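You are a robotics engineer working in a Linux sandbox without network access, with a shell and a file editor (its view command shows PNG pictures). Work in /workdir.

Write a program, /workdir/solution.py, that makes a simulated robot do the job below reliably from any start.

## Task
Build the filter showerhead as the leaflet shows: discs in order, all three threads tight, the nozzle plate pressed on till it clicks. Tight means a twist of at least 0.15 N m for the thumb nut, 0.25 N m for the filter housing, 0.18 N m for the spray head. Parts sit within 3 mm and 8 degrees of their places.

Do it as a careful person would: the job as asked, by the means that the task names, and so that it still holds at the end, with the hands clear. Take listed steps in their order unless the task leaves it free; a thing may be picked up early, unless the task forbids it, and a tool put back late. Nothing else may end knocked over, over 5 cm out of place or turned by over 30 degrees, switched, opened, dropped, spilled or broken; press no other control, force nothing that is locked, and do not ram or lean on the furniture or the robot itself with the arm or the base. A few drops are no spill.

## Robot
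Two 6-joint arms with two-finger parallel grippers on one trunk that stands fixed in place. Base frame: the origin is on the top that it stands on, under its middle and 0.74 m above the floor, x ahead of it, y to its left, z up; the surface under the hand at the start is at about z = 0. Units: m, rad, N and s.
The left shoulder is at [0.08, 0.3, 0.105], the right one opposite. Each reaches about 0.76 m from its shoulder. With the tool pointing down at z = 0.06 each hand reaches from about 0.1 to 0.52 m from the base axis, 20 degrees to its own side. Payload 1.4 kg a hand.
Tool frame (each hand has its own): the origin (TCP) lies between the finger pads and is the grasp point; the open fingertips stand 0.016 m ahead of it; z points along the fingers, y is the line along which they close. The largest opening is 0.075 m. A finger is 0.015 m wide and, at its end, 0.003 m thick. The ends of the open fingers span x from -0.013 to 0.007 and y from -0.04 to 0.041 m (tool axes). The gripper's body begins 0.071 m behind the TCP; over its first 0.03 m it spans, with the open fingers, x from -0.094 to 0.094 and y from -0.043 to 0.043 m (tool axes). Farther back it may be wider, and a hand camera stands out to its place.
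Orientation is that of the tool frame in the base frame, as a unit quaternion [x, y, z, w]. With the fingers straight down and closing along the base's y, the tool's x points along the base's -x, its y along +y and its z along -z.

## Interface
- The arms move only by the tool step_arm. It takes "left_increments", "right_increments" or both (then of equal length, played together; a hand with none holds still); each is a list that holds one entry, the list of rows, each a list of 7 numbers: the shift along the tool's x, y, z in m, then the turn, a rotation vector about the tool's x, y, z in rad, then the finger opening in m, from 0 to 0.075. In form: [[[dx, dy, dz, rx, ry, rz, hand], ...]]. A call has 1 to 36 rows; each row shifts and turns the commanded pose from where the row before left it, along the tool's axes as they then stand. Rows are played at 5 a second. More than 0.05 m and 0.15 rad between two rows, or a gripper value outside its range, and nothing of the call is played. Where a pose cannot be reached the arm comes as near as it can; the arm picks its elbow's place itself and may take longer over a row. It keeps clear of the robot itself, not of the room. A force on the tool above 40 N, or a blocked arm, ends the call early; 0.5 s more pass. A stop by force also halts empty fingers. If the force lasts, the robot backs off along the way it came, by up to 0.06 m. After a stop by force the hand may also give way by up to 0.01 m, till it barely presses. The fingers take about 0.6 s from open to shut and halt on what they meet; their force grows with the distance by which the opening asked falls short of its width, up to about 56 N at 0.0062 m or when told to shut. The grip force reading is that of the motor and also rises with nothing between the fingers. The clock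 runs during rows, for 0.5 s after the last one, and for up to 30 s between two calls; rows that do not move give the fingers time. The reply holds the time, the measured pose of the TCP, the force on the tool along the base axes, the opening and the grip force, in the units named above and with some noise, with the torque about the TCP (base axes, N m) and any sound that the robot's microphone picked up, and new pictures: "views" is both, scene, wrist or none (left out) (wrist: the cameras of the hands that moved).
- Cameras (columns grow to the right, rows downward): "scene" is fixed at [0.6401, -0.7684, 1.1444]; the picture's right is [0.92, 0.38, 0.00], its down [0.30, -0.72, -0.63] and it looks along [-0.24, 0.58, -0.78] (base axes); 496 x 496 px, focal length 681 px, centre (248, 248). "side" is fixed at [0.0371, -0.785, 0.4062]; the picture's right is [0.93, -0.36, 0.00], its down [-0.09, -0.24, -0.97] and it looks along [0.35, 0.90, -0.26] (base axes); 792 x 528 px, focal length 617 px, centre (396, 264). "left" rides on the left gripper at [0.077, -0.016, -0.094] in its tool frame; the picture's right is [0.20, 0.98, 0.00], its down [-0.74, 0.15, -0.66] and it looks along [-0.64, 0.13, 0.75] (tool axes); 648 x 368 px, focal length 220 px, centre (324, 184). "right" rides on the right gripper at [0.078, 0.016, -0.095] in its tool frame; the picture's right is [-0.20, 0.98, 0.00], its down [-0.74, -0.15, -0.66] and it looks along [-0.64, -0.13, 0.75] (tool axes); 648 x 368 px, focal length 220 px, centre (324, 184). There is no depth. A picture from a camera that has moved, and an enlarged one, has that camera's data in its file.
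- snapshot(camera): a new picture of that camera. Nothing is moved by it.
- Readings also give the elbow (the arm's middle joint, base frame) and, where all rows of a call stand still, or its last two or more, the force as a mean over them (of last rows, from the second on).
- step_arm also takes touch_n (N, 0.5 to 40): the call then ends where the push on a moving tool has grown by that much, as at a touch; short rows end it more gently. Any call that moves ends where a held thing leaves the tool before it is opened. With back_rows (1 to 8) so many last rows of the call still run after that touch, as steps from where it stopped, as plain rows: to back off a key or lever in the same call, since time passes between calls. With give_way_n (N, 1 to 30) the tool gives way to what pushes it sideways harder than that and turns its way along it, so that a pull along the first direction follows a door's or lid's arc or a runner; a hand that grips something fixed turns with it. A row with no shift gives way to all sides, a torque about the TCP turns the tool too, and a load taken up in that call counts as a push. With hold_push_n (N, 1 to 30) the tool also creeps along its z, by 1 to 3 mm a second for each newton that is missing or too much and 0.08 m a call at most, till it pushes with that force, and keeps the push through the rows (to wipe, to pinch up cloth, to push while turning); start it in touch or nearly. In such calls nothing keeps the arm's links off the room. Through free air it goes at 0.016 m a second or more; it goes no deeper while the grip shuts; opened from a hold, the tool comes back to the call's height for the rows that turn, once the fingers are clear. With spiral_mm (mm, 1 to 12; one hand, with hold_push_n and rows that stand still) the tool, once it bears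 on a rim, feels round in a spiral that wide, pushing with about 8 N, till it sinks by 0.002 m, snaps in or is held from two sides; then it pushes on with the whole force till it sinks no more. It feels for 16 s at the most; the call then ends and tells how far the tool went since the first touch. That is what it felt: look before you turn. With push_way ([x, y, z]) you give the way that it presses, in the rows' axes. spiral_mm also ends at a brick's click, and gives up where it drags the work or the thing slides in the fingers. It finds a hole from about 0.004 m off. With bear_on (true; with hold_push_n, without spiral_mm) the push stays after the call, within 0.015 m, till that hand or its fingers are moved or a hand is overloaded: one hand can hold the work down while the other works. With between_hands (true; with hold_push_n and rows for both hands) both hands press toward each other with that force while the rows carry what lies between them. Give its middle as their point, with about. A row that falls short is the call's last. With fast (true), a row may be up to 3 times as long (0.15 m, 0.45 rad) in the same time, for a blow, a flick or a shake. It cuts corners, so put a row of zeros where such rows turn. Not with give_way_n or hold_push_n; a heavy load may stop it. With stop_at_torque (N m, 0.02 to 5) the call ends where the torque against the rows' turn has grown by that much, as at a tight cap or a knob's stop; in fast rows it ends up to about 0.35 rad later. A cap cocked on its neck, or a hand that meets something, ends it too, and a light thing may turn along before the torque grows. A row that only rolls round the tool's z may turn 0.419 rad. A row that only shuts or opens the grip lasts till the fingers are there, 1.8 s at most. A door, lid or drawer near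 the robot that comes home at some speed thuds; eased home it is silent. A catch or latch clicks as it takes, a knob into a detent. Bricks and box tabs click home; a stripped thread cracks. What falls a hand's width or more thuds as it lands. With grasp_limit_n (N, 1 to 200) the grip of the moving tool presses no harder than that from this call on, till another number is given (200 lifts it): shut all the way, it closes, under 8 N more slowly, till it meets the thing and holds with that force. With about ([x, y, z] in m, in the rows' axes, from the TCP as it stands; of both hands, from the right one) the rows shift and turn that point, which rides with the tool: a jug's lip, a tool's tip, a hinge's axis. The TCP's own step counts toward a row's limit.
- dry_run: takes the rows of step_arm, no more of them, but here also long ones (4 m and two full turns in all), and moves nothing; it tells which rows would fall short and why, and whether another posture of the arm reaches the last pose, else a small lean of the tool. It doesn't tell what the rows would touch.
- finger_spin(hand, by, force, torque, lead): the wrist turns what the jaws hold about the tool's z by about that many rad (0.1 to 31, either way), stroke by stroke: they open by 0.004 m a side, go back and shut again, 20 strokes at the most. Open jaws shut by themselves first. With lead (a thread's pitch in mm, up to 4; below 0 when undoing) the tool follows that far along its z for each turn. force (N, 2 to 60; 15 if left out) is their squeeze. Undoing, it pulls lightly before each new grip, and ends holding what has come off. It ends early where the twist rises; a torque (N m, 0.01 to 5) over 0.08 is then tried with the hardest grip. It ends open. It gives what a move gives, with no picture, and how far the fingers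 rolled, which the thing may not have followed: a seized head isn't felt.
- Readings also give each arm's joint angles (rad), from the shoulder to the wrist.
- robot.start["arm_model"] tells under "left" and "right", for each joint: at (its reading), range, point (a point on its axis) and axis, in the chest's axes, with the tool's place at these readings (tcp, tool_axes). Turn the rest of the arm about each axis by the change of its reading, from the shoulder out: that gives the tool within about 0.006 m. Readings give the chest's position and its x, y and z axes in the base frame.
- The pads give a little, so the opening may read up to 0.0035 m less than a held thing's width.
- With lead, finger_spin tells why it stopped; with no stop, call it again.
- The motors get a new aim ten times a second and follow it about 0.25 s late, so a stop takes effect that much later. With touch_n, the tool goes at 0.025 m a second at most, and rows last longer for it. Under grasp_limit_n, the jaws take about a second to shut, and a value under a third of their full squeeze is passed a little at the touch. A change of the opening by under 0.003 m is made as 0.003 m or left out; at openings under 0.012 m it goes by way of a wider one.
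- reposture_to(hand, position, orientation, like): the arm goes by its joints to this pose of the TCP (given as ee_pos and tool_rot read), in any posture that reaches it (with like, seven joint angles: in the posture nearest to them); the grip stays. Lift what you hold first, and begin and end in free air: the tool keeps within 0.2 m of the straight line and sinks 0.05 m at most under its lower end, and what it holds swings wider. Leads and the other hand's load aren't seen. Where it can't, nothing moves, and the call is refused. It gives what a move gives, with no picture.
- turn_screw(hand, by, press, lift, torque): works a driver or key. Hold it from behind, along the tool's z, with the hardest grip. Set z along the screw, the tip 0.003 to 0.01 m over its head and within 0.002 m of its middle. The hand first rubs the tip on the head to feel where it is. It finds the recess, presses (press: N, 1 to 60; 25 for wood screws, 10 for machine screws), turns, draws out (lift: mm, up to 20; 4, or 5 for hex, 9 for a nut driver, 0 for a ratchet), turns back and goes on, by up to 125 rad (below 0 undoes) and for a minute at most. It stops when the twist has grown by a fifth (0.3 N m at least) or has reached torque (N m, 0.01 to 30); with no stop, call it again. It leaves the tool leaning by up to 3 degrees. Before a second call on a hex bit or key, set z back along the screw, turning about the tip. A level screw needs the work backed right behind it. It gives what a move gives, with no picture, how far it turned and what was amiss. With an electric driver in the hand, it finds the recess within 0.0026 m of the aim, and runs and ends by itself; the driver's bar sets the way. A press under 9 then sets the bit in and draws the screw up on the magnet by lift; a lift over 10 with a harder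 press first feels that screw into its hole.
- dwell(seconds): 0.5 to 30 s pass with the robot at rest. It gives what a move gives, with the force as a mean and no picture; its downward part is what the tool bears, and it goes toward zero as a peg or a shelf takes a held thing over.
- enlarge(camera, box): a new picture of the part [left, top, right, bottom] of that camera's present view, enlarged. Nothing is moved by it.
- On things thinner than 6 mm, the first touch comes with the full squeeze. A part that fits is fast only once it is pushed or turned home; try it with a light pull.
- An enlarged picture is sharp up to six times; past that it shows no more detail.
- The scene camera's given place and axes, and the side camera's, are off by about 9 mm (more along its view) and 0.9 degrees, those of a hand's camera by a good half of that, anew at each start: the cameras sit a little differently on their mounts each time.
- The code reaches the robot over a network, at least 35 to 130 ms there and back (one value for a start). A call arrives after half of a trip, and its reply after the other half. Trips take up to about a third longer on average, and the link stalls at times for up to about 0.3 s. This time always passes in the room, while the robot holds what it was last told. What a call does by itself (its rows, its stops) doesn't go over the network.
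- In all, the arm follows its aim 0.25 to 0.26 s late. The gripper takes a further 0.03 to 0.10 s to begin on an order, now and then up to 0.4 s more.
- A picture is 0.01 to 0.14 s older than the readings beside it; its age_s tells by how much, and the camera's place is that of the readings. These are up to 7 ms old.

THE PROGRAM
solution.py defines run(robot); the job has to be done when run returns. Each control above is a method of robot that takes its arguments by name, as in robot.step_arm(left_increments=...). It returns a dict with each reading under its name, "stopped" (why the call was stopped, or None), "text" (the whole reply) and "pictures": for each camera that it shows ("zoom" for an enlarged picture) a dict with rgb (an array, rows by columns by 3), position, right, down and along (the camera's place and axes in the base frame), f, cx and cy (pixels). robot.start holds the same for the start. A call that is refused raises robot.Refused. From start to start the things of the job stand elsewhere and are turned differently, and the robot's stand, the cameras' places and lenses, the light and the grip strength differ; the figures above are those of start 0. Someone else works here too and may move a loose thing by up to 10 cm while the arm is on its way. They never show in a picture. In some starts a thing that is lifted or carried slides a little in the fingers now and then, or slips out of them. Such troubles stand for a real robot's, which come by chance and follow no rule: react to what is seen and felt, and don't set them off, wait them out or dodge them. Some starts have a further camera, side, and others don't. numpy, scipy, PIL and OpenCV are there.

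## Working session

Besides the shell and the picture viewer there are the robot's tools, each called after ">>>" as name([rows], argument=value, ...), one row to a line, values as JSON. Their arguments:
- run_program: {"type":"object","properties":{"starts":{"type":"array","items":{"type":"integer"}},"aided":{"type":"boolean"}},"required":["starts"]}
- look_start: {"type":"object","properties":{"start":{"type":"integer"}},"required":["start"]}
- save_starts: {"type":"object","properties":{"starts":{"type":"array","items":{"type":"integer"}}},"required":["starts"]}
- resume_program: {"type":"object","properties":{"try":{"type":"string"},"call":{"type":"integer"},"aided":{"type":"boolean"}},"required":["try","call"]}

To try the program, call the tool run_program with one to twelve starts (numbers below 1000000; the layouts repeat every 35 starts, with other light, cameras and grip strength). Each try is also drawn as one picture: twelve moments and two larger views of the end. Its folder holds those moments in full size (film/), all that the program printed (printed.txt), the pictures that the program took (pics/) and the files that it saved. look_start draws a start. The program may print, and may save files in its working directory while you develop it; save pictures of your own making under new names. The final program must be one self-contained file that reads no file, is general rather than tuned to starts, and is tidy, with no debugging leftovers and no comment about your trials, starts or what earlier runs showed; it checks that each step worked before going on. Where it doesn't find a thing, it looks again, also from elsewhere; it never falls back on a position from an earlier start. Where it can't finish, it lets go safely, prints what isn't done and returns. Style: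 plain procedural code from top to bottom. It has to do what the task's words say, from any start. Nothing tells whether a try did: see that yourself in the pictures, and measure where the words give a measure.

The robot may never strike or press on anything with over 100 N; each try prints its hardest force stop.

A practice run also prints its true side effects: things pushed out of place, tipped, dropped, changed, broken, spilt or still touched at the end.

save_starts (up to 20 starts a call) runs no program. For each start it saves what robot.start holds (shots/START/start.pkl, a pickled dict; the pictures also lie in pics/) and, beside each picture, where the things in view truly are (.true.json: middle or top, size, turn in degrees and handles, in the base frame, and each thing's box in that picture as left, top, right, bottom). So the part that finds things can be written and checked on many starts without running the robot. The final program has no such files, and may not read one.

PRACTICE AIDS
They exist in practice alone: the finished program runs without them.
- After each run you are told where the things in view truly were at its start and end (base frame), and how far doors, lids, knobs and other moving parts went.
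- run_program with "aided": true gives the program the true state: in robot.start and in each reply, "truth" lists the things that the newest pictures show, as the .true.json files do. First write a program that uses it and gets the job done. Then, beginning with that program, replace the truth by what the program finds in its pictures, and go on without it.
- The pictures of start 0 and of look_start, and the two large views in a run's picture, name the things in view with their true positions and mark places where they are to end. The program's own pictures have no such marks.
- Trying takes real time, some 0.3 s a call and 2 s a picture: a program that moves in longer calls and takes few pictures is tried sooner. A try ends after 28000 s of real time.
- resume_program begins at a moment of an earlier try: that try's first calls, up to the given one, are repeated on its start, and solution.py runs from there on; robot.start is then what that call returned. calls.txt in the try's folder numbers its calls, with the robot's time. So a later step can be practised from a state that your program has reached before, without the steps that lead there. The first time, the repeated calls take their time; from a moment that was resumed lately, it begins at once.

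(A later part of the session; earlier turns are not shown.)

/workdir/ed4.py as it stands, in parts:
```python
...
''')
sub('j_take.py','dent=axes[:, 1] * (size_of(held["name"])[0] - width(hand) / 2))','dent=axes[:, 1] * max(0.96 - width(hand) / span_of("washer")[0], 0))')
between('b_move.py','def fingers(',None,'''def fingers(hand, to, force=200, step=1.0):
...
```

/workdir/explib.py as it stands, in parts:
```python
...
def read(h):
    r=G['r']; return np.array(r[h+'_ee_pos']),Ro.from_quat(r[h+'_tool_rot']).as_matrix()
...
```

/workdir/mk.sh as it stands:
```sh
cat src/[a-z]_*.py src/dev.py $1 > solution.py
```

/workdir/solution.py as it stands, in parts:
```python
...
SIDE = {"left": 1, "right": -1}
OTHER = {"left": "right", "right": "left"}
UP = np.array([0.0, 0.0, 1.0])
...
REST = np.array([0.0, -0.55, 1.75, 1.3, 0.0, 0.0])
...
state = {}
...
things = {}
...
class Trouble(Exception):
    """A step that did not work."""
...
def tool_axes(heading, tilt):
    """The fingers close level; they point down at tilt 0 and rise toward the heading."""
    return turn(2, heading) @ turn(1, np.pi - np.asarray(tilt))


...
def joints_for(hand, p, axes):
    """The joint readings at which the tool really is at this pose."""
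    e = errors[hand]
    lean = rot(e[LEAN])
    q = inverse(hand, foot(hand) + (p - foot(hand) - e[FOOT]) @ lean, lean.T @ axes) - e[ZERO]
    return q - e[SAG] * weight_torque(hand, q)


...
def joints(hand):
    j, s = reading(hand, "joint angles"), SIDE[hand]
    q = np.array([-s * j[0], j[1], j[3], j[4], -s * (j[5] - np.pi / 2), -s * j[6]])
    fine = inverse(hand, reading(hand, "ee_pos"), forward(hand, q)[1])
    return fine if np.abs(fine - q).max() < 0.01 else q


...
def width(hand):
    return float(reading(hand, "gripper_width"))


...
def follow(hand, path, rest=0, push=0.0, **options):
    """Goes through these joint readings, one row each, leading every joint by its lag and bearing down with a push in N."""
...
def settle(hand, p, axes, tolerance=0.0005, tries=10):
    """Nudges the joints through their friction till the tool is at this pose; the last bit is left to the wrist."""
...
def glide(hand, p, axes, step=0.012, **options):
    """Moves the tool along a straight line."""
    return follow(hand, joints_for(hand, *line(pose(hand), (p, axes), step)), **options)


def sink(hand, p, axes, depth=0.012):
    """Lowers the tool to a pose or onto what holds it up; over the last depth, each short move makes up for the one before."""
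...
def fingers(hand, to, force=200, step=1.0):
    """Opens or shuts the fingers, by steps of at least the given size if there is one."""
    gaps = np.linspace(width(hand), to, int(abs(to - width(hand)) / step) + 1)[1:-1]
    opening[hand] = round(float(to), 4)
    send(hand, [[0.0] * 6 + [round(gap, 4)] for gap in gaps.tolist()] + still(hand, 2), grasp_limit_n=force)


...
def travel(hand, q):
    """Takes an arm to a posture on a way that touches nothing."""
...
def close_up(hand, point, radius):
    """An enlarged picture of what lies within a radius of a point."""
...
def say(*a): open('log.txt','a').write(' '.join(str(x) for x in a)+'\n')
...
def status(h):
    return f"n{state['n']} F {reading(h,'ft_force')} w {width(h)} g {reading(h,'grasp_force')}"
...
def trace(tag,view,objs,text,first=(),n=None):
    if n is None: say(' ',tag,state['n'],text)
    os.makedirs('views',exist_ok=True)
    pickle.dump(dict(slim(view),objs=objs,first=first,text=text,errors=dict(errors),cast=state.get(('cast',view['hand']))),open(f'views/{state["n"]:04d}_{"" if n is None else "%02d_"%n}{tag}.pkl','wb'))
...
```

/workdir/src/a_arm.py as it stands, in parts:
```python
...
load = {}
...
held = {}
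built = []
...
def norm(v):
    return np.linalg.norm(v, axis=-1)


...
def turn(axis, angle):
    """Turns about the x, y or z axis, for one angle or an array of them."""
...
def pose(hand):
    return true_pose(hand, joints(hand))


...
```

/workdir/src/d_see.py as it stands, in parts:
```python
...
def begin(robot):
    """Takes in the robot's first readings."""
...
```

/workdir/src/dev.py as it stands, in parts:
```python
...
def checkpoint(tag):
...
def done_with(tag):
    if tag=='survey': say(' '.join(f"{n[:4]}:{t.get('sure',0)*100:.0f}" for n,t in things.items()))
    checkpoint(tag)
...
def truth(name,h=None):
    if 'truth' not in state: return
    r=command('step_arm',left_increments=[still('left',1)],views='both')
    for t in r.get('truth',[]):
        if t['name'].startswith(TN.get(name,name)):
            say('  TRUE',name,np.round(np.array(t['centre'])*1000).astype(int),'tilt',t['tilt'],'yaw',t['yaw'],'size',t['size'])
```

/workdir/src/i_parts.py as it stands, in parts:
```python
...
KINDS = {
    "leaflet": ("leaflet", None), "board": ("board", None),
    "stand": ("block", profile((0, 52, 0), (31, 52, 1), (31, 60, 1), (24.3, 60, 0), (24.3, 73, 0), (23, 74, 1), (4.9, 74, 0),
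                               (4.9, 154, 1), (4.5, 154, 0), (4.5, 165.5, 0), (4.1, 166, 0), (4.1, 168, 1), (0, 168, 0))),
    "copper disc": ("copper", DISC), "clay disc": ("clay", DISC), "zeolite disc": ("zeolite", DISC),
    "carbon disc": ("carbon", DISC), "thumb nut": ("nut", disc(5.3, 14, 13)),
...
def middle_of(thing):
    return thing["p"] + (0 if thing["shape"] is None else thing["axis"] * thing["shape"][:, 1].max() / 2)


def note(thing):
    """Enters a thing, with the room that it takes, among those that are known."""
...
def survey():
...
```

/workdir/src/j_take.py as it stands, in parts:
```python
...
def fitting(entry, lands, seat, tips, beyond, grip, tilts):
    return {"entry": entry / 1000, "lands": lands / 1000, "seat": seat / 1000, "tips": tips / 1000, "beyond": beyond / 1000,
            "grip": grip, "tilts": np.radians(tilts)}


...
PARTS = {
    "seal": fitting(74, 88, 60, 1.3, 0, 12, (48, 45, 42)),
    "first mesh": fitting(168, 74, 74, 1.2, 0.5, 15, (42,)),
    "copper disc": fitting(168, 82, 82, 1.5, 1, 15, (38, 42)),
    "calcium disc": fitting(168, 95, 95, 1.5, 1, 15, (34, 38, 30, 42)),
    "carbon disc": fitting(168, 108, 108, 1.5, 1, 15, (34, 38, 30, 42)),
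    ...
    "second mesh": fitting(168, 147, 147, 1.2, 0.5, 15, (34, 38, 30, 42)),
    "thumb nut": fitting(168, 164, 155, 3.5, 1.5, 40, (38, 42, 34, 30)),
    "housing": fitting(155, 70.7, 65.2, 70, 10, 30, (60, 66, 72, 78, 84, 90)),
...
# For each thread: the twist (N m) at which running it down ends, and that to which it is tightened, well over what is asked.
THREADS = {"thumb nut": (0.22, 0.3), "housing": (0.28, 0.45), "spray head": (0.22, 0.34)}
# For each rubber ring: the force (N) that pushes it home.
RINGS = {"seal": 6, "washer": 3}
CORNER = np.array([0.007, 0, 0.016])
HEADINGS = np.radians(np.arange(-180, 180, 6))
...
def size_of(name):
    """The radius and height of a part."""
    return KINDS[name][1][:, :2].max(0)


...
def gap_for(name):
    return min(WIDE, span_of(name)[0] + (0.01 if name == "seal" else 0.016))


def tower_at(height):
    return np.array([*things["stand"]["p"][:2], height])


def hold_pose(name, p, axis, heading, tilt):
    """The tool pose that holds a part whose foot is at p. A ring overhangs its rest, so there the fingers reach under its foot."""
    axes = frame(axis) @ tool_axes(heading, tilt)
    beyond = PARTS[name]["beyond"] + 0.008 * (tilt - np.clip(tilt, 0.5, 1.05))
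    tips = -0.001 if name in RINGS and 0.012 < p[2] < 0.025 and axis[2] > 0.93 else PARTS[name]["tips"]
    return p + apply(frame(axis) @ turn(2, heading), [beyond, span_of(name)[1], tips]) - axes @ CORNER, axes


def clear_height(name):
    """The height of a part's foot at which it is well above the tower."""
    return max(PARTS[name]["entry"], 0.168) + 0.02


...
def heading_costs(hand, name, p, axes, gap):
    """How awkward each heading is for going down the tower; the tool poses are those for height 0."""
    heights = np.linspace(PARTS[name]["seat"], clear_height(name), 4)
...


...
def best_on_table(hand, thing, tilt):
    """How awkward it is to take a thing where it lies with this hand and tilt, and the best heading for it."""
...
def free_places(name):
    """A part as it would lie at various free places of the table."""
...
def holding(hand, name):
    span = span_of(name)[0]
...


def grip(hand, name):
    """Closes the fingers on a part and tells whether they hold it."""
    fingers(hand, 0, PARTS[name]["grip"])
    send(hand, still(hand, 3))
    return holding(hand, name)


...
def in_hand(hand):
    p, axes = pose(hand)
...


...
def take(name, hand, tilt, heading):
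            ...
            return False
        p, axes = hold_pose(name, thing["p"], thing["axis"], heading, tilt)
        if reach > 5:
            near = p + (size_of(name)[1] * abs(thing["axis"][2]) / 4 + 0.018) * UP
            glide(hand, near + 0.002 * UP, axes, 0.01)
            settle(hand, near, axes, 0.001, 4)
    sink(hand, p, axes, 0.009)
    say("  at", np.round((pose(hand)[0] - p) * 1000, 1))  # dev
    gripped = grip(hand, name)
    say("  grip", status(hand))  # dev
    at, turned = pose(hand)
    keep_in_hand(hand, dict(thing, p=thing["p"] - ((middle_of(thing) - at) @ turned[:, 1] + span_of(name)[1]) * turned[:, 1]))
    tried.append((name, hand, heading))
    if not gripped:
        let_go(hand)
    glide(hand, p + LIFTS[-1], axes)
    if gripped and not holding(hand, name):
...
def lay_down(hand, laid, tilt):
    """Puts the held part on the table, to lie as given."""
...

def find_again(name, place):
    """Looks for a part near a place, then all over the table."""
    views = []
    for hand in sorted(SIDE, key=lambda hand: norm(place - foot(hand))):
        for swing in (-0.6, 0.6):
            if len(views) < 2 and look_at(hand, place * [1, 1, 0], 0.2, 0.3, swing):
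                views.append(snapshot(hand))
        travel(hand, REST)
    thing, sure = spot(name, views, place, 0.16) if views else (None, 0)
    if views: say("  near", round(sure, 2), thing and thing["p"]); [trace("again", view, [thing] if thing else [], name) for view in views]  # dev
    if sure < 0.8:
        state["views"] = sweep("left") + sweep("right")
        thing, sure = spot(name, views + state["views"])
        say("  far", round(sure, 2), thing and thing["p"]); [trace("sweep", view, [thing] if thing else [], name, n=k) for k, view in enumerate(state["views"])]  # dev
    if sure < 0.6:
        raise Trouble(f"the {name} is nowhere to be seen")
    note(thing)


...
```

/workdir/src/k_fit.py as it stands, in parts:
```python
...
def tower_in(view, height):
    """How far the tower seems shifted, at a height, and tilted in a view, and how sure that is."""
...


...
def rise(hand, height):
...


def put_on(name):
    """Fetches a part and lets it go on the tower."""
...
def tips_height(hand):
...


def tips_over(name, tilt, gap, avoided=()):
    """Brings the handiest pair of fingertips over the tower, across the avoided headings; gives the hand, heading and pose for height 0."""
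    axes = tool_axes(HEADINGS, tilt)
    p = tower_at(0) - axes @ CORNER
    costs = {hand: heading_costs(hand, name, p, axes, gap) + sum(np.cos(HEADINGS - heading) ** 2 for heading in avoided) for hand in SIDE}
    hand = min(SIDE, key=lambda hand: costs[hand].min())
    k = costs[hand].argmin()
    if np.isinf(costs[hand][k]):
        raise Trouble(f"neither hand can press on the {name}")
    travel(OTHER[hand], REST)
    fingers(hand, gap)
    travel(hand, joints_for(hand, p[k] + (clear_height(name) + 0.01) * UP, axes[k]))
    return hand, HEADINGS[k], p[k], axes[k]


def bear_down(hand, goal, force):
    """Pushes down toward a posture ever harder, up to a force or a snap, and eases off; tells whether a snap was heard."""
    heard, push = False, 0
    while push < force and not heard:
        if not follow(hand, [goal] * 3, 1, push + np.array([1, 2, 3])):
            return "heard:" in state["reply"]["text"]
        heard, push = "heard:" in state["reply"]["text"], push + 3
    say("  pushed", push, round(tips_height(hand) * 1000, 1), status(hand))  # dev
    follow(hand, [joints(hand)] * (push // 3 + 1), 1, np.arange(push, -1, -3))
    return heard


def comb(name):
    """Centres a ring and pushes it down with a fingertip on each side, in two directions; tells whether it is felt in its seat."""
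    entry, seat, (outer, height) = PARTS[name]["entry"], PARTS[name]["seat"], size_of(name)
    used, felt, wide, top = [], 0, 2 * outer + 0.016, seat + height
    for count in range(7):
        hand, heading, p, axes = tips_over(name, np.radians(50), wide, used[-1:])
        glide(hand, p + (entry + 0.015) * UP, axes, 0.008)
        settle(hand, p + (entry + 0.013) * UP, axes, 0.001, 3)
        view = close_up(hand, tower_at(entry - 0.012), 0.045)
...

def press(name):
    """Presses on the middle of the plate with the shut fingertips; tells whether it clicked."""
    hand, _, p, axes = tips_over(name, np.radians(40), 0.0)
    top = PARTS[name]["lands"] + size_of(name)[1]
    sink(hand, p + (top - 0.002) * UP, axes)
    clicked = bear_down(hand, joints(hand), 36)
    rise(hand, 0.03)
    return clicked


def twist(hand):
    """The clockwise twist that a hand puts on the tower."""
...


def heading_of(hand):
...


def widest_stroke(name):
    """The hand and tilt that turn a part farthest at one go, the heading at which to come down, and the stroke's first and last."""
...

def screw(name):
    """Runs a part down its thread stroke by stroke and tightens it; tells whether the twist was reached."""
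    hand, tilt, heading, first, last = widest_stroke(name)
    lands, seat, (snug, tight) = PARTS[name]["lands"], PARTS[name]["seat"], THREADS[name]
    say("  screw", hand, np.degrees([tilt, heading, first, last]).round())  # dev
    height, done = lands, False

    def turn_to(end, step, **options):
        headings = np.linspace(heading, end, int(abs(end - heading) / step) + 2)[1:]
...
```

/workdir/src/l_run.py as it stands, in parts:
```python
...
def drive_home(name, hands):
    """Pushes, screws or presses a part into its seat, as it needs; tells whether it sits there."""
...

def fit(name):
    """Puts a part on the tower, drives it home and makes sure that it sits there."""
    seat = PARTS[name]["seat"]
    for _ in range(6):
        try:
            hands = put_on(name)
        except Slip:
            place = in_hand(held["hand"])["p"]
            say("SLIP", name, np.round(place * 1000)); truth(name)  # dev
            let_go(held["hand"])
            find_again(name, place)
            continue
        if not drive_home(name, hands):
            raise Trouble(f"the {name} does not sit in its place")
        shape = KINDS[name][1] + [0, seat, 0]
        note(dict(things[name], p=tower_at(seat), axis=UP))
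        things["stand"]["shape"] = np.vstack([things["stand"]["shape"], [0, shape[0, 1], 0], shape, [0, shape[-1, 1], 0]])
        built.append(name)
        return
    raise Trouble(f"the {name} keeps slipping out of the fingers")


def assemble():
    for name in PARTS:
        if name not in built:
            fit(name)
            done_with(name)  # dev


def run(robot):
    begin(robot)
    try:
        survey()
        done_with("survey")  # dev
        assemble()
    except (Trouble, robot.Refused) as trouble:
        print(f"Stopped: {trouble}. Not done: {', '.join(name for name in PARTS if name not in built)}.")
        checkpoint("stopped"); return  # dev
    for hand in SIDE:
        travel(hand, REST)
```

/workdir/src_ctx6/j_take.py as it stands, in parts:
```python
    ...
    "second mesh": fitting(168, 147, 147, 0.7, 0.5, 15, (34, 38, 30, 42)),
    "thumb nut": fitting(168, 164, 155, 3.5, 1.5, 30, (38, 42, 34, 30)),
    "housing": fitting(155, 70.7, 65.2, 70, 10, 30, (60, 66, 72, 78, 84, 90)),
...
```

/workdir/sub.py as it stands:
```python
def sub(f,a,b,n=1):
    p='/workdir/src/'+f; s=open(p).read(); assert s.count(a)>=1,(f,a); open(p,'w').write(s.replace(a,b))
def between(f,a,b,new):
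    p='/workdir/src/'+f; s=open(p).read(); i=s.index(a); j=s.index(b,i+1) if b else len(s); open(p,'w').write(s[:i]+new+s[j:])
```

```bash
cd /workdir; grep -h "twists\|stroke\|screw" runs/052_start0/log.txt runs/052_start1/log.txt runs/052_start5/log.txt | cut -c1-200
```

```text
  screw left [ 38. -48.   2. -88.]
  stroke -87.0 -0.01 164.0 163.0 0.0253
  stroke -87.0 0.04 163.6 159.8 0.0251
  stroke -87.0 0.06 163.2 162.2 0.0252
  stroke -87.0 0.09 162.8 162.1 0.0249
  stroke -87.0 0.07 162.4 161.0 0.0249
  stroke -87.0 0.0 162.0 160.0 0.0249
  stroke -87.0 0.08 161.6 160.4 0.0251
  stroke -87.0 0.04 161.2 155.6 0.0253
  stroke -87.0 0.02 160.8 159.3 0.0249
  stroke -87.0 0.01 160.4 160.1 0.0251
  stroke -87.0 0.04 160.1 158.9 0.0251
  stroke -87.0 0.07 159.7 157.8 0.0251
  stroke -87.0 0.07 159.3 156.8 0.0251
  stroke -87.0 0.05 158.9 158.5 0.0251
  stroke -87.0 0.04 158.5 158.0 0.0251
  stroke -87.0 0.02 158.1 156.8 0.0251
  stroke -87.0 0.06 157.7 156.8 0.0251
  stroke -87.0 0.0 157.3 153.2 0.0252
  stroke -87.0 0.08 156.9 155.8 0.0249
  stroke -87.0 0.07 156.5 155.1 0.0251
  stroke -87.0 0.06 156.1 154.2 0.0251
  stroke -87.0 0.08 155.7 154.4 0.0251
  stroke -87.0 0.02 155.3 154.4 0.0251
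  stroke -87.0 0.11 155.0 153.5 0.0251
  twists [0.02 0.13 0.4 ]
  stroke -14.0 0.4 155.0 154.9 0.0251
  screw left [  60.  -48.  -18. -113.]
  stroke -113.0 0.03 70.7 67.4 0.0568
  stroke -112.0 0.03 70.3 66.1 0.0574
  stroke -113.0 0.08 69.9 66.5 0.0574
  stroke -112.0 0.02 69.4 66.4 0.0567
  stroke -113.0 0.03 69.0 66.4 0.0566
  stroke -113.0 0.03 68.6 65.3 0.0568
  stroke -113.0 -0.0 68.2 65.6 0.0574
  stroke -112.0 0.03 67.8 64.0 0.0574
  stroke -112.0 0.07 67.3 64.3 0.0567
  stroke -112.0 0.03 66.9 64.1 0.0566
  stroke -112.0 0.08 66.5 64.2 0.0568
  twists [-0.02  0.04  0.23  0.21  0.3   0.49]
  stroke -65.0 0.49 66.1 66.3 0.0566
  screw right [50. 36. 96. -9.]
  stroke -8.0 0.07 188.0 185.7 0.0568
  stroke -8.0 0.08 187.5 184.9 0.0568
  stroke -8.0 0.08 187.1 184.9 0.0563
  stroke -9.0 0.05 186.6 182.1 0.0568
  stroke -9.0 0.06 186.1 183.7 0.0568
  stroke -8.0 0.08 185.7 183.1 0.0563
  stroke -8.0 0.07 185.2 183.3 0.0568
  stroke -8.0 0.02 184.8 182.2 0.0568
  stroke -8.0 -0.0 184.3 181.7 0.0563
  stroke -9.0 -0.03 183.8 180.6 0.0568
  twists [0.06 0.11 0.2  0.27 0.31 0.32 0.42]
  stroke 53.0 0.42 183.4 181.8 0.0568
  screw right [ 38.  48. 123. -12.]
  stroke -12.0 0.05 164.0 163.0 0.027
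  stroke -11.0 0.04 163.4 162.9 0.027
  stroke -11.0 0.05 162.8 162.5 0.027
  stroke -11.0 0.05 162.2 161.2 0.027
  stroke -11.0 0.07 161.6 160.3 0.027
  stroke -11.0 0.03 161.0 160.6 0.027
  stroke -12.0 0.02 160.4 159.0 0.0269
  stroke -11.0 0.02 159.8 159.0 0.0269
  stroke -11.0 0.04 159.2 158.3 0.0269
  stroke -11.0 -0.01 158.6 158.0 0.0267
  stroke -11.0 0.0 158.0 155.9 0.0265
  stroke -11.0 0.03 157.5 156.2 0.0265
  stroke -11.0 0.08 156.9 156.4 0.0264
  stroke -11.0 0.06 156.3 155.6 0.0262
  stroke -11.0 0.02 155.7 155.7 0.0258
  stroke -11.0 0.12 155.1 154.6 0.0253
  twists [0.01 0.08 0.12 0.12 0.29 0.18 0.22 0.19 0.39]
  stroke 91.0 0.39 155.0 155.3 0.025
  screw right [ 60.  48. 123.  18.]
  stroke 19.0 0.08 70.7 69.1 0.0568
  stroke 19.0 0.09 70.2 68.8 0.0571
  stroke 19.0 0.03 69.8 65.2 0.0575
  stroke 19.0 0.03 69.3 68.1 0.0566
  stroke 19.0 0.08 68.9 66.9 0.0575
  stroke 19.0 0.08 68.4 65.8 0.057
  stroke 19.0 0.08 67.9 67.2 0.0566
  stroke 19.0 0.02 67.5 64.0 0.0575
  stroke 19.0 0.04 67.0 64.5 0.0568
  stroke 19.0 0.06 66.5 64.0 0.0571
  twists [-0.02  0.03  0.16  0.34  0.19  0.35  0.35  0.54]
  stroke 79.0 0.54 66.1 65.4 0.0564
  screw right [ 50.  48. 108.  -7.]
  stroke -7.0 0.02 188.0 188.4 0.0568
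  stroke -7.0 0.06 187.5 184.8 0.0566
  stroke -6.0 0.08 187.0 185.3 0.0563
  stroke -6.0 0.06 186.5 187.0 0.0564
  stroke -7.0 0.06 186.0 185.3 0.0564
  stroke -7.0 -0.02 185.5 185.0 0.0568
  stroke -7.0 0.01 184.9 184.2 0.057
  stroke -7.0 0.04 184.4 183.6 0.0571
  stroke -7.0 -0.02 183.9 182.7 0.057
  twists [0.05 0.08 0.2  0.24 0.32 0.36]
  stroke 55.0 0.36 183.4 183.3 0.0568
  screw right [ 38.  42. 107. -13.]
  stroke -12.0 0.02 164.0 162.4 0.0265
  stroke -12.0 0.04 163.5 163.6 0.0268
  stroke -12.0 0.08 162.9 162.0 0.025
  stroke -12.0 0.06 162.4 162.0 0.0265
  stroke -13.0 0.02 161.9 158.4 0.0265
  stroke -13.0 0.07 161.4 160.4 0.025
  stroke -12.0 0.03 160.8 159.0 0.0268
  stroke -12.0 0.03 160.3 159.4 0.0265
  stroke -13.0 0.09 159.8 158.9 0.0252
  stroke -13.0 0.08 159.2 158.7 0.0265
  stroke -13.0 0.0 158.7 157.4 0.0265
  stroke -13.0 0.04 158.2 158.2 0.025
  stroke -13.0 0.05 157.6 156.6 0.0268
  stroke -13.0 0.04 157.1 153.7 0.0265
  stroke -13.0 0.08 156.6 155.7 0.025
  stroke -13.0 0.02 156.0 156.1 0.0265
  stroke -13.0 0.03 155.5 154.1 0.0265
  twists [0.08 0.08 0.08 0.12 0.09 0.05]
  stroke -5.0 0.05 155.0 155.3 0.0252
  twists [0.01 0.08 0.11 0.09 0.14 0.12]
  stroke 93.0 0.12 155.0 155.4 0.0268
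  twists [0.05 0.11 0.21 0.25 0.22 0.22 0.29 0.24 0.21 0.21 0.37]
  stroke 92.0 0.37 155.0 154.8 0.0265
  screw left [  60.  -42.  -12. -117.]
  stroke -117.0 0.02 70.7 68.6 0.0572
  stroke -117.0 0.0 70.2 67.0 0.0567
  stroke -117.0 0.03 69.8 66.4 0.0569
  stroke -117.0 0.01 69.3 66.0 0.0575
  stroke -116.0 -0.02 68.8 65.4 0.0567
  stroke -116.0 0.06 68.4 66.6 0.0569
  stroke -117.0 0.04 67.9 64.9 0.0575
  stroke -117.0 -0.03 67.5 64.7 0.0564
  stroke -116.0 0.04 67.0 63.4 0.0572
  stroke -117.0 0.04 66.5 63.3 0.0572
  twists [0.03 0.25 0.79]
  stroke -46.0 0.79 66.1 65.2 0.0567
  screw right [ 50.  42. 102.  -8.]
  stroke -7.0 0.0 188.0 187.4 0.0567
  stroke -7.0 0.06 187.5 184.2 0.0569
  stroke -8.0 0.06 187.0 184.9 0.0569
  stroke -8.0 0.03 186.5 185.2 0.0569
  stroke -7.0 0.08 186.1 185.7 0.0569
  stroke -8.0 0.08 185.6 185.7 0.0567
  stroke -8.0 0.06 185.1 181.2 0.0564
  stroke -7.0 0.03 184.6 184.0 0.0564
  stroke -7.0 0.06 184.1 183.0 0.0567
  twists [0.02 0.11 0.17 0.17 0.19 0.21 0.2  0.22 0.24 0.24 0.38]
  stroke -5.0 0.38 183.6 183.7 0.0567
```

```bash
cd /workdir; cp -r src src_ctx7; cat > p1.py <<'EOF'
from sub import *
sub('j_take.py','''THREADS = {"thumb nut": (0.22, 0.3), "housing": (0.28, 0.45), "spray head": (0.22, 0.34)}
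# For each rubber ring: the force (N) that pushes it home.
RINGS = {"seal": 6, "washer": 3}''','''THREADS = {"thumb nut": (0.22, 0.28), "housing": (0.28, 0.42), "spray head": (0.22, 0.32)}
# For each rubber ring: the opening of the fingers that push it home, and their force (N).
RINGS = {"seal": (0.0498, 6), "washer": (0.016, 3)}''')
sub('j_take.py','fitting(168, 164, 155, 3.5, 1.5, 40,','fitting(168, 164, 155, 3.5, 1.5, 30,')
sub('j_take.py','''def grip(hand, name):
    """Closes the fingers on a part and tells whether they hold it."""
    fingers(hand, 0, PARTS[name]["grip"])''','''def grip(hand, name, force):
    """Closes the fingers on a part and tells whether they hold it."""
    fingers(hand, 0, force)''')
sub('j_take.py','gripped = grip(hand, name)','gripped = grip(hand, name, PARTS[name]["grip"])')
between('k_fit.py','def tips_over(','def bear_down','''def tips_over(name, tilt, gap, wish=None):
    """Brings the handiest pair of fingertips over the tower, along a wished heading; gives the hand, heading and pose for height 0."""
    axes = tool_axes(HEADINGS, tilt)
    p = tower_at(0) - axes @ CORNER
    costs = {hand: heading_costs(hand, name, p, axes, gap) + (0 if wish is None else 4 * np.sin(HEADINGS - wish) ** 2) for hand in SIDE}
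    hand = min(SIDE, key=lambda hand: costs[hand].min())
    k = costs[hand].argmin()
    if np.isinf(costs[hand][k]):
        raise Trouble(f"neither hand can press on the {name}")
    travel(OTHER[hand], REST)
    fingers(hand, gap)
    travel(hand, joints_for(hand, p[k] + (clear_height(name) + 0.01) * UP, axes[k]))
    return hand, HEADINGS[k], p[k], axes[k]


''')
between('k_fit.py','def comb(','def press(','''def comb_once(name, wish, centring, force):
    """Centres a ring if asked and pushes it down with a fingertip on each side; gives the heading and how far over its seat it is felt."""
    entry, seat, (outer, height) = PARTS[name]["entry"], PARTS[name]["seat"], size_of(name)
    wide, top = 2 * outer + 0.016, seat + height
    hand, heading, p, axes = tips_over(name, np.radians(50), wide, wish)
    glide(hand, p + (entry + 0.015) * UP, axes, 0.008)
    settle(hand, p + (entry + 0.013) * UP, axes, 0.001, 3)
    view = close_up(hand, tower_at(entry - 0.012), 0.045)
    askew, sure = tower_in(view, entry)
    trace("comb", view, [state["tower"]], f"{hand} {np.degrees(heading):.0f} {sure:.2f} {np.round(askew[0] * 1000, 1)}", [things["stand"]])  # dev
    p = p + (sure > 0.2) * (askew[0] @ axes[:, 1]) * axes[:, 1]
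    if centring:
        sink(hand, p + (seat + 0.003) * UP, axes)
        fingers(hand, 2 * outer - 0.001, 3, 0.0031)
        say("  centred", round(tips_height(hand) * 1000, 1), status(hand), state["gaps"])  # dev
        fingers(hand, wide)
        trace("combed", close_up(hand, tower_at(top), 1.7 * size_of(name)[0]), [], "centred")  # dev
        glide(hand, p + (entry + 0.014) * UP, axes, 0.005)
    fingers(hand, RINGS[name][0])
    settle(hand, p + (entry + 0.012) * UP, axes, 0.0007, 3)
    sink(hand, p + (top - 0.001) * UP, axes, 0.03)
    say("  combed", round(tips_height(hand) * 1000, 1))  # dev
    bear_down(hand, joints_for(hand, p + top * UP, axes), force)
    miss = tips_height(hand) - top
    trace("combed", close_up(hand, tower_at(top), 1.7 * size_of(name)[0]), [], f"{miss * 1000:.1f}")  # dev
    rise(hand, clear_height(name) - tips_height(hand))
    return heading, miss


def comb(name):
    """Pushes a ring down from several directions; tells whether it is felt in its seat from two that cross."""
    depth, force = PARTS[name]["entry"] - PARTS[name]["seat"], RINGS[name][1]
    first, miss = comb_once(name, None, True, force)
    misses = [miss]
    for count, angle in enumerate(np.radians([90, 0, 135, 45, 135, 0, 90])):
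        if misses[-1] < -0.0035:
            return False
        misses.append(comb_once(name, first + angle, misses[-1] > depth / 2 - 0.001, force + 3 * (count > 0 and misses[-1] > 0.002))[1])
        if np.abs(misses[-2:]).max() < 0.002:
            break
    return np.abs(misses[-2:]).max() < 0.0035


''')
between('k_fit.py','def screw(',None,'''def swing_round(hand, name, height, tilt, headings, **options):
    """Turns a hand about the tower through these headings; tells whether nothing stopped it."""
    return follow(hand, joints_for(hand, *hold_pose(name, tower_at(height), UP, np.array(headings), tilt)), **options)


def steps(start, end, size):
    return np.linspace(start, end, int(abs(end - start) / size) + 2)[1:]


def tighten(hand, name, height, tilt, last):
    """Turns a snug part on by small steps, up to the last heading; tells whether its twist was read twice in a row."""
    (snug, tight), heading, twists = THREADS[name], heading_of(hand), [0, 0]
    while min(twists[-2:]) < tight and heading > last and len(twists) < 40 and (len(twists) < 14 or max(twists[-3:]) > snug - 0.05):
        heading -= 0.0125 * (twists[-1] < tight)
        swing_round(hand, name, height, tilt, [heading], rest=2)
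        twists.append(twist(hand))
    say("  twists", np.round(twists[2:], 2))  # dev
    return min(twists[-2:]) >= tight


def screw(name):
    """Runs a part down its thread stroke by stroke and tightens it; tells whether the twist was reached."""
    hand, tilt, middle, first, last = widest_stroke(name)
    say("  screw", hand, np.degrees([tilt, middle, first, last]).round())  # dev
    height, heading, done = PARTS[name]["lands"], middle, False
    travel(OTHER[hand], REST)
    fingers(hand, gap_for(name))
    travel(hand, joints_for(hand, *hold_pose(name, tower_at(clear_height(name)), UP, heading, tilt)))
    glide(hand, *hold_pose(name, tower_at(height), UP, heading, tilt), 0.008)
    for _ in range(int(60 / (first - last))):
        swing_round(hand, name, height, tilt, steps(heading, first, 0.13))
        settle(hand, *hold_pose(name, tower_at(height), UP, first, tilt), 0.001, 3)
        gripped = grip(hand, name, 200 if name == "thumb nut" else 40)
        if gripped and not swing_round(hand, name, height, tilt, steps(first, last, 0.08), push=2, stop_at_torque=THREADS[name][0]):
            done = tighten(hand, name, height, tilt, last)
        heading = heading_of(hand)
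        say("  stroke", np.degrees(heading).round(), round(twist(hand), 2), round(height * 1000, 1), round((tips_height(hand) - PARTS[name]["tips"]) * 1000, 1), width(hand))  # dev
        height = max(PARTS[name]["seat"], height - PITCH * (first - heading) / (2 * np.pi))
        follow(hand, [joints(hand)] * 2)
        fingers(hand, gap_for(name))
        if done or not gripped:
            break
    swing_round(hand, name, height, tilt, steps(heading, middle, 0.13))
    rise(hand, clear_height(name) - height)
    return done
''')
sub('j_take.py','CORNER = np','PITCH = 0.0016\nCORNER = np')
EOF
python3 p1.py; sh mk.sh; python3 -c "import ast;ast.parse(open('solution.py').read())"; cat off.py | head -60; grep -n "heading_of" src/*.py
```

```text
import pickle,sys,numpy as np,glob
exec(''.join(open(f).read() for f in sorted(glob.glob('/workdir/src/[a-z]_*.py'))+['/workdir/src/dev.py']))
from tools import montage
class Rb: pass
def fake(start):
    r=Rb(); r.start=pickle.load(open(f'/workdir/shots/{start}/start.pkl','rb')); begin(r)
def fix(v):
    o=v.get('other',REST); v['other']=o if isinstance(o,tuple) else (o,WIDE); return v
def views(run,tag="*"): return [fix(dict(pickle.load(open(f,"rb")),name=f.split("/")[-1][:-4])) for f in sorted(glob.glob(f"/workdir/runs/{run}{chr(42) if len(run)==3 else str()}/views/*_{tag}.pkl"))]
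def flip(im): return np.ascontiguousarray(im[::-1,::-1])
def draw(v,X,col=(255,0,0),im=None,k=1):
    if im is None: im=cv2.resize(v['rgb'],None,fx=k,fy=k,interpolation=cv2.INTER_CUBIC)
    for u in (project(v,X)+0.5)*k-0.5:
        if abs(u).max()<5000: cv2.circle(im,tuple(np.round(u*16).astype(int)),8,col,-1,cv2.LINE_AA,4)
    return im
def gridpic(v,o,ax,r,z0,z1,s=0.0001,every=0.005):
    ax=np.array(ax,float); u=unit(np.cross(ax,v['p']-o))
    a,z=np.meshgrid(np.arange(-r,r,s),np.arange(z1,z0,-s)); m=project(v,o+a[...,None]*u+z[...,None]*ax).astype(np.float32)
    im=cv2.remap(v['rgb'],m,None,2)
    for k in range(int(np.ceil(z0/every)),int(z1/every)+1):
        i=min(im.shape[0]-1,int(round((z1-k*every)/s))); im[i,::5]=(255,0,0); cv2.putText(im,str(round(k*every*1000)),(0,i),0,0.4,(255,255,0))
    for k in range(-int(r/every),int(r/every)+1): im[::5,min(im.shape[1]-1,int(round((r+k*every)/s)))]=(255,0,0)
    return im
def bundle(V,shapefn,d0,p0,ax0=UP,sp=(0.01,0.01,1e-5),sa=1e-5,sd=0.002,reaches=(12,8,5,3,2,1.5,1.5),group=None,sv=(0.001,0.003)):
    """dims d (mm), pose, per-view perturbation"""
    d0=np.array(d0,float); n=len(d0); group=group or list(range(len(V))); G=max(group)+1
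    sig=np.r_[np.ones(n)*sd*1000,sp,[sa]*3,np.tile([sv[0]]*3+[sv[1]]*3,G)]; x=np.zeros(len(sig))
    def un(x):
        y=x*sig; W=[dict(v,p=v['p']+y[n+6+6*g:n+9+6*g],R=rot(y[n+9+6*g:n+12+6*g])@v['R']) for v,g in zip(V,group)]
        return d0+y[:n],np.array(p0)+y[n:n+3],rot(y[n+3:n+6]),W
    def sh(d): return np.array(shapefn(*d),float)*[0.001,0.001,1]
    for v in V: soft(v)
    for w in reaches:
        d,p,A,W=un(x); S=sh(d); M=[]
        for v in W:
            ax=A@ax0; P,nr=contour(v,S,p,ax); E,wt=edges(v,project(v,p+P),nr,w)
            z=P@ax; rad_=P-z[:,None]*ax; r=norm(rad_); rz=np.c_[r,z]
            a,b=S[:-1,:2],S[1:,:2]; t=np.clip(((rz[:,None]-a)*(b-a)).sum(-1)/(((b-a)**2).sum(-1)+1e-14),0,1); k=norm(a+t[...,None]*(b-a)-rz[:,None]).argmin(1)
            M.append((unit(rad_)@A,k,t[np.arange(len(k)),k],nr,E,wt))
        def f(x):
            d,p,A,W=un(x); S=sh(d); out=[]
            for v,(u,k,t,nr,E,wt) in zip(W,M):
                rz=S[k,:2]+t[:,None]*(S[k+1,:2]-S[k,:2]); X=p+(u*rz[:,:1]+rz[:,1:]*ax0)@A.T
                out.append(((project(v,X)-E)*nr).sum(1)*wt)
            return np.r_[np.concatenate(out),0.3*np.repeat(x,10)]
        r=least_squares(f,x,loss='cauchy',f_scale=max(0.6,w/4),max_nfev=15); x=r.x
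    d,p,A,W=un(x); print('dims',np.round(d,2),'p',np.round(p*1000,1),'ax',np.round(A@ax0,3),'res',np.median(abs(r.fun)).round(2))
    return d,p,A@ax0,W,[flip(draw(v,p+contour(v,sh(d),p,A@ax0)[0])) for v in W]
def top(v,c,z,r=0.07,s=0.0004):
    x,y=np.meshgrid(np.arange(-r,r,s),np.arange(r,-r,-s)); m=project(v,np.stack([x+c[0],y+c[1],0*x+z],-1)).astype(np.float32); im=cv2.remap(v['rgb'],m,None,2)
    k=int(0.01/s+.5); im[::k,::3]=255; im[::3,::k]=255
    return im
STARTS=[0,3,6,8,12,13,16,20,24,29,30,33]
WORLD=pickle.load(open('/workdir/W.pkl','rb'))
def survey_views(s,tag='wide'):
    fake(s); V=views(f'020_start{s}',tag)
    for v in V: v.setdefault('other',REST); placed(v)
    if tag=='wide':
        for h in SIDE: find_cast([v for v in V if v['hand']==h])
    return V
src/k_fit.py:193:def heading_of(hand):
src/k_fit.py:225:    (snug, tight), heading, twists = THREADS[name], heading_of(hand), [0, 0]
src/k_fit.py:249:        heading = heading_of(hand)
```

```bash
cd /workdir; cat > p2.py <<'EOF'
from sub import *
sub('k_fit.py','grip(hand, name, 200 if name == "thumb nut" else 40)','grip(hand, name, 200 if name == "thumb nut" else PARTS[name]["grip"])')
sub('j_take.py','''def find_again(''','''def put_aside(hand):
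    """Lays the held part on the handiest free place of the table."""
    tilt = np.arctan2(-held["axis"][0], -held["axis"][2])
    ways = [(best_on_table(hand, laid, tilt - less)[0] + 5 * less, less, laid) for laid in free_places(held["name"]) for less in (0, 0.15)]
    cost, less, laid = min(ways, key=lambda way: way[0], default=(np.inf, 0, None))
    if np.isinf(cost):
        raise Trouble(f"there is no place to lay the {held['name']} down")
    held["axis"] = turn(1, -less) @ held["axis"]
    lay_down(hand, laid, tilt - less)


def find_again(''')
between('l_run.py','def fit(','def assemble','''def empty_hands():
    """Lays down what a hand still holds, and takes both hands away."""
    for hand in SIDE:
        if len(load[hand]):
            (put_aside if holding(hand, held["name"]) else let_go)(hand)
    for hand in sorted(SIDE, key=lambda hand: norm(pose(hand)[0] - tower_at(0.15))):
        travel(hand, REST)


def fit(name):
    """Puts a part on the tower, drives it home and makes sure that it sits there."""
    for left in range(5, -1, -1):
        try:
            hands = put_on(name)
            break
        except Trouble as trouble:
            say("TROUBLE", trouble); truth(name)  # dev
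            if not left or not len(load[held.get("hand", "left")]):
                raise
            note(dict(things[name], p=in_hand(held["hand"])["p"] * [1, 1, 0]))
            empty_hands()
            find_again(name, middle_of(things[name]))
    if not drive_home(name, hands):
        raise Trouble(f"the {name} does not sit in its place")
    seat = PARTS[name]["seat"]
    shape = KINDS[name][1] + [0, seat, 0]
    note(dict(things[name], p=tower_at(seat), axis=UP))
    things["stand"]["shape"] = np.vstack([things["stand"]["shape"], [0, shape[0, 1], 0], shape, [0, shape[-1, 1], 0]])
    built.append(name)


''')
between('l_run.py','def run(',None,'''def run(robot):
    begin(robot)
    try:
        survey()
        done_with("survey")  # dev
        assemble()
    except (Trouble, robot.Refused) as trouble:
        print(f"Stopped: {trouble}. Not done: {', '.join(name for name in PARTS if name not in built)}.")
        checkpoint("stopped")  # dev
    try:
        empty_hands()
    except (Trouble, robot.Refused) as trouble:
        print(f"The hands are not clear: {trouble}.")
''')
EOF
python3 p2.py; sh mk.sh; python3 - <<'EOF'
import numpy as np
exec(open('/workdir/src/a_arm.py').read())
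for t in (0.3,0.8):
    a=UP@tool_axes(0.4,t); print(a,np.arctan2(-a[0],-a[2])); b=turn(1,-0.15)@a; print(np.arctan2(-b[0],-b[2]))
EOF
```

```text
[-0.29552021  0.         -0.95533649] 0.3
0.14999999999999997
[-0.71735609  0.         -0.69670671] 0.7999999999999999
0.6499999999999999
```

>>> run_program(starts=[2,3,4,6,7,8,9,10], aided=true)

```text
start 2: the simulator could not run this start; take another

start 3: the simulator could not run this start; take another

start 4: the simulator could not run this start; take another

start 6: the program did not end by itself; ended at 66 s after 36 calls; force stops 0; side effects: none; picture: runs/053_start6/film.png
truly, at the start (base frame, m): housing seal middle [0.198, -0.009, 0.02], turned -131.0 degrees; mesh screen middle [0.334, 0.312, 0.004], turned 43.0 degrees; copper filter disc middle [0.522, 0.054, 0.007], turned -78.0 degrees; calcium filter disc middle [0.396, 0.396, 0.007], turned 35.0 degrees; carbon filter disc middle [0.52, 0.272, 0.007], turned 69.0 degrees; clay filter disc middle [0.353, 0.193, 0.007], turned -97.0 degrees; zeolite filter disc middle [0.457, 0.162, 0.007], turned 99.0 degrees; mesh screen middle [0.639, 0.193, 0.004], turned -101.0 degrees; flow limiter middle [0.012, -0.182, 0.01], turned -26.0 degrees; rubber washer middle [0.152, -0.052, 0.016], turned -142.0 degrees; thumb nut middle [0.46, 0.025, 0.007], turned -117.0 degrees; filter housing middle [0.194, -0.166, 0.029], turned -133.0 degrees; spray head middle [0.389, -0.046, 0.031], turned -71.0 degrees; nozzle plate middle [0.234, 0.129, 0.007], turned 30.0 degrees; masking tape middle [0.191, -0.559, 0.013], turned -140.0 degrees; leaflet middle [0.691, -0.003, 0.133], turned -131.0 degrees
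truly, at the end (base frame, m): housing seal middle [0.198, -0.009, 0.02], turned -131.0 degrees; mesh screen middle [0.334, 0.312, 0.004], turned 43.0 degrees; copper filter disc middle [0.522, 0.054, 0.007], turned -78.0 degrees; calcium filter disc middle [0.396, 0.396, 0.007], turned 35.0 degrees; carbon filter disc middle [0.52, 0.272, 0.007], turned 69.0 degrees; clay filter disc middle [0.353, 0.193, 0.007], turned -97.0 degrees; zeolite filter disc middle [0.457, 0.162, 0.007], turned 99.0 degrees; mesh screen middle [0.639, 0.193, 0.004], turned -101.0 degrees; flow limiter middle [0.012, -0.182, 0.01], turned -26.0 degrees; rubber washer middle [0.152, -0.052, 0.016], turned -142.0 degrees; thumb nut middle [0.46, 0.025, 0.007], turned -117.0 degrees; filter housing middle [0.194, -0.166, 0.029], turned -133.0 degrees; spray head middle [0.389, -0.046, 0.031], turned -71.0 degrees; nozzle plate middle [0.234, 0.129, 0.007], turned 30.0 degrees; masking tape middle [0.191, -0.559, 0.013], turned -140.0 degrees

start 7: the program did not end by itself; ended at 63 s after 36 calls; force stops 0; side effects: none; picture: runs/053_start7/film.png
truly, at the start (base frame, m): housing seal middle [0.29, -0.165, 0.02], turned -90.0 degrees; mesh screen middle [0.215, 0.116, 0.004], turned 172.0 degrees; copper filter disc middle [0.394, 0.29, 0.007], turned -133.0 degrees; calcium filter disc middle [0.272, 0.276, 0.007], turned 45.0 degrees; carbon filter disc middle [0.494, 0.024, 0.007], turned 119.0 degrees; clay filter disc middle [0.34, 0.419, 0.007], turned 132.0 degrees; zeolite filter disc middle [0.263, -0.074, 0.007], turned -92.0 degrees; mesh screen middle [0.497, 0.189, 0.004], turned 32.0 degrees; flow limiter middle [0.224, -0.001, 0.01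], turned 31.0 degrees; rubber washer middle [0.29, -0.23, 0.02], turned -90.0 degrees; filter housing middle [0.465, -0.185, 0.029], turned 103.0 degrees; spray head middle [0.384, 0.094, 0.031], turned 178.0 degrees; nozzle plate middle [0.502, -0.38, 0.007], turned -119.0 degrees; leaflet middle [0.66, 0.247, 0.133], turned -91.0 degrees; masking tape middle [0.68, -0.56, 0.013], turned -95.0 degrees
truly, at the end (base frame, m): housing seal middle [0.29, -0.165, 0.02], turned -90.0 degrees; mesh screen middle [0.215, 0.116, 0.004], turned 172.0 degrees; copper filter disc middle [0.394, 0.29, 0.007], turned -133.0 degrees; calcium filter disc middle [0.272, 0.276, 0.007], turned 45.0 degrees; carbon filter disc middle [0.494, 0.024, 0.007], turned 119.0 degrees; clay filter disc middle [0.34, 0.419, 0.007], turned 132.0 degrees; zeolite filter disc middle [0.263, -0.074, 0.007], turned -92.0 degrees; mesh screen middle [0.497, 0.189, 0.004], turned 32.0 degrees; flow limiter middle [0.224, -0.001, 0.01], turned 31.0 degrees; rubber washer middle [0.29, -0.23, 0.02], turned -90.0 degrees; thumb nut middle [0.284, 0.092, 0.007], turned -58.0 degrees; filter housing middle [0.465, -0.185, 0.029], turned 103.0 degrees; spray head middle [0.384, 0.094, 0.031], turned 178.0 degrees; nozzle plate middle [0.502, -0.38, 0.007], turned -119.0 degrees; leaflet middle [0.66, 0.247, 0.133], turned -91.0 degrees

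start 8: the simulator could not run this start; take another

start 9: the simulator could not run this start; take another

start 10: the simulator could not run this start; take another
```

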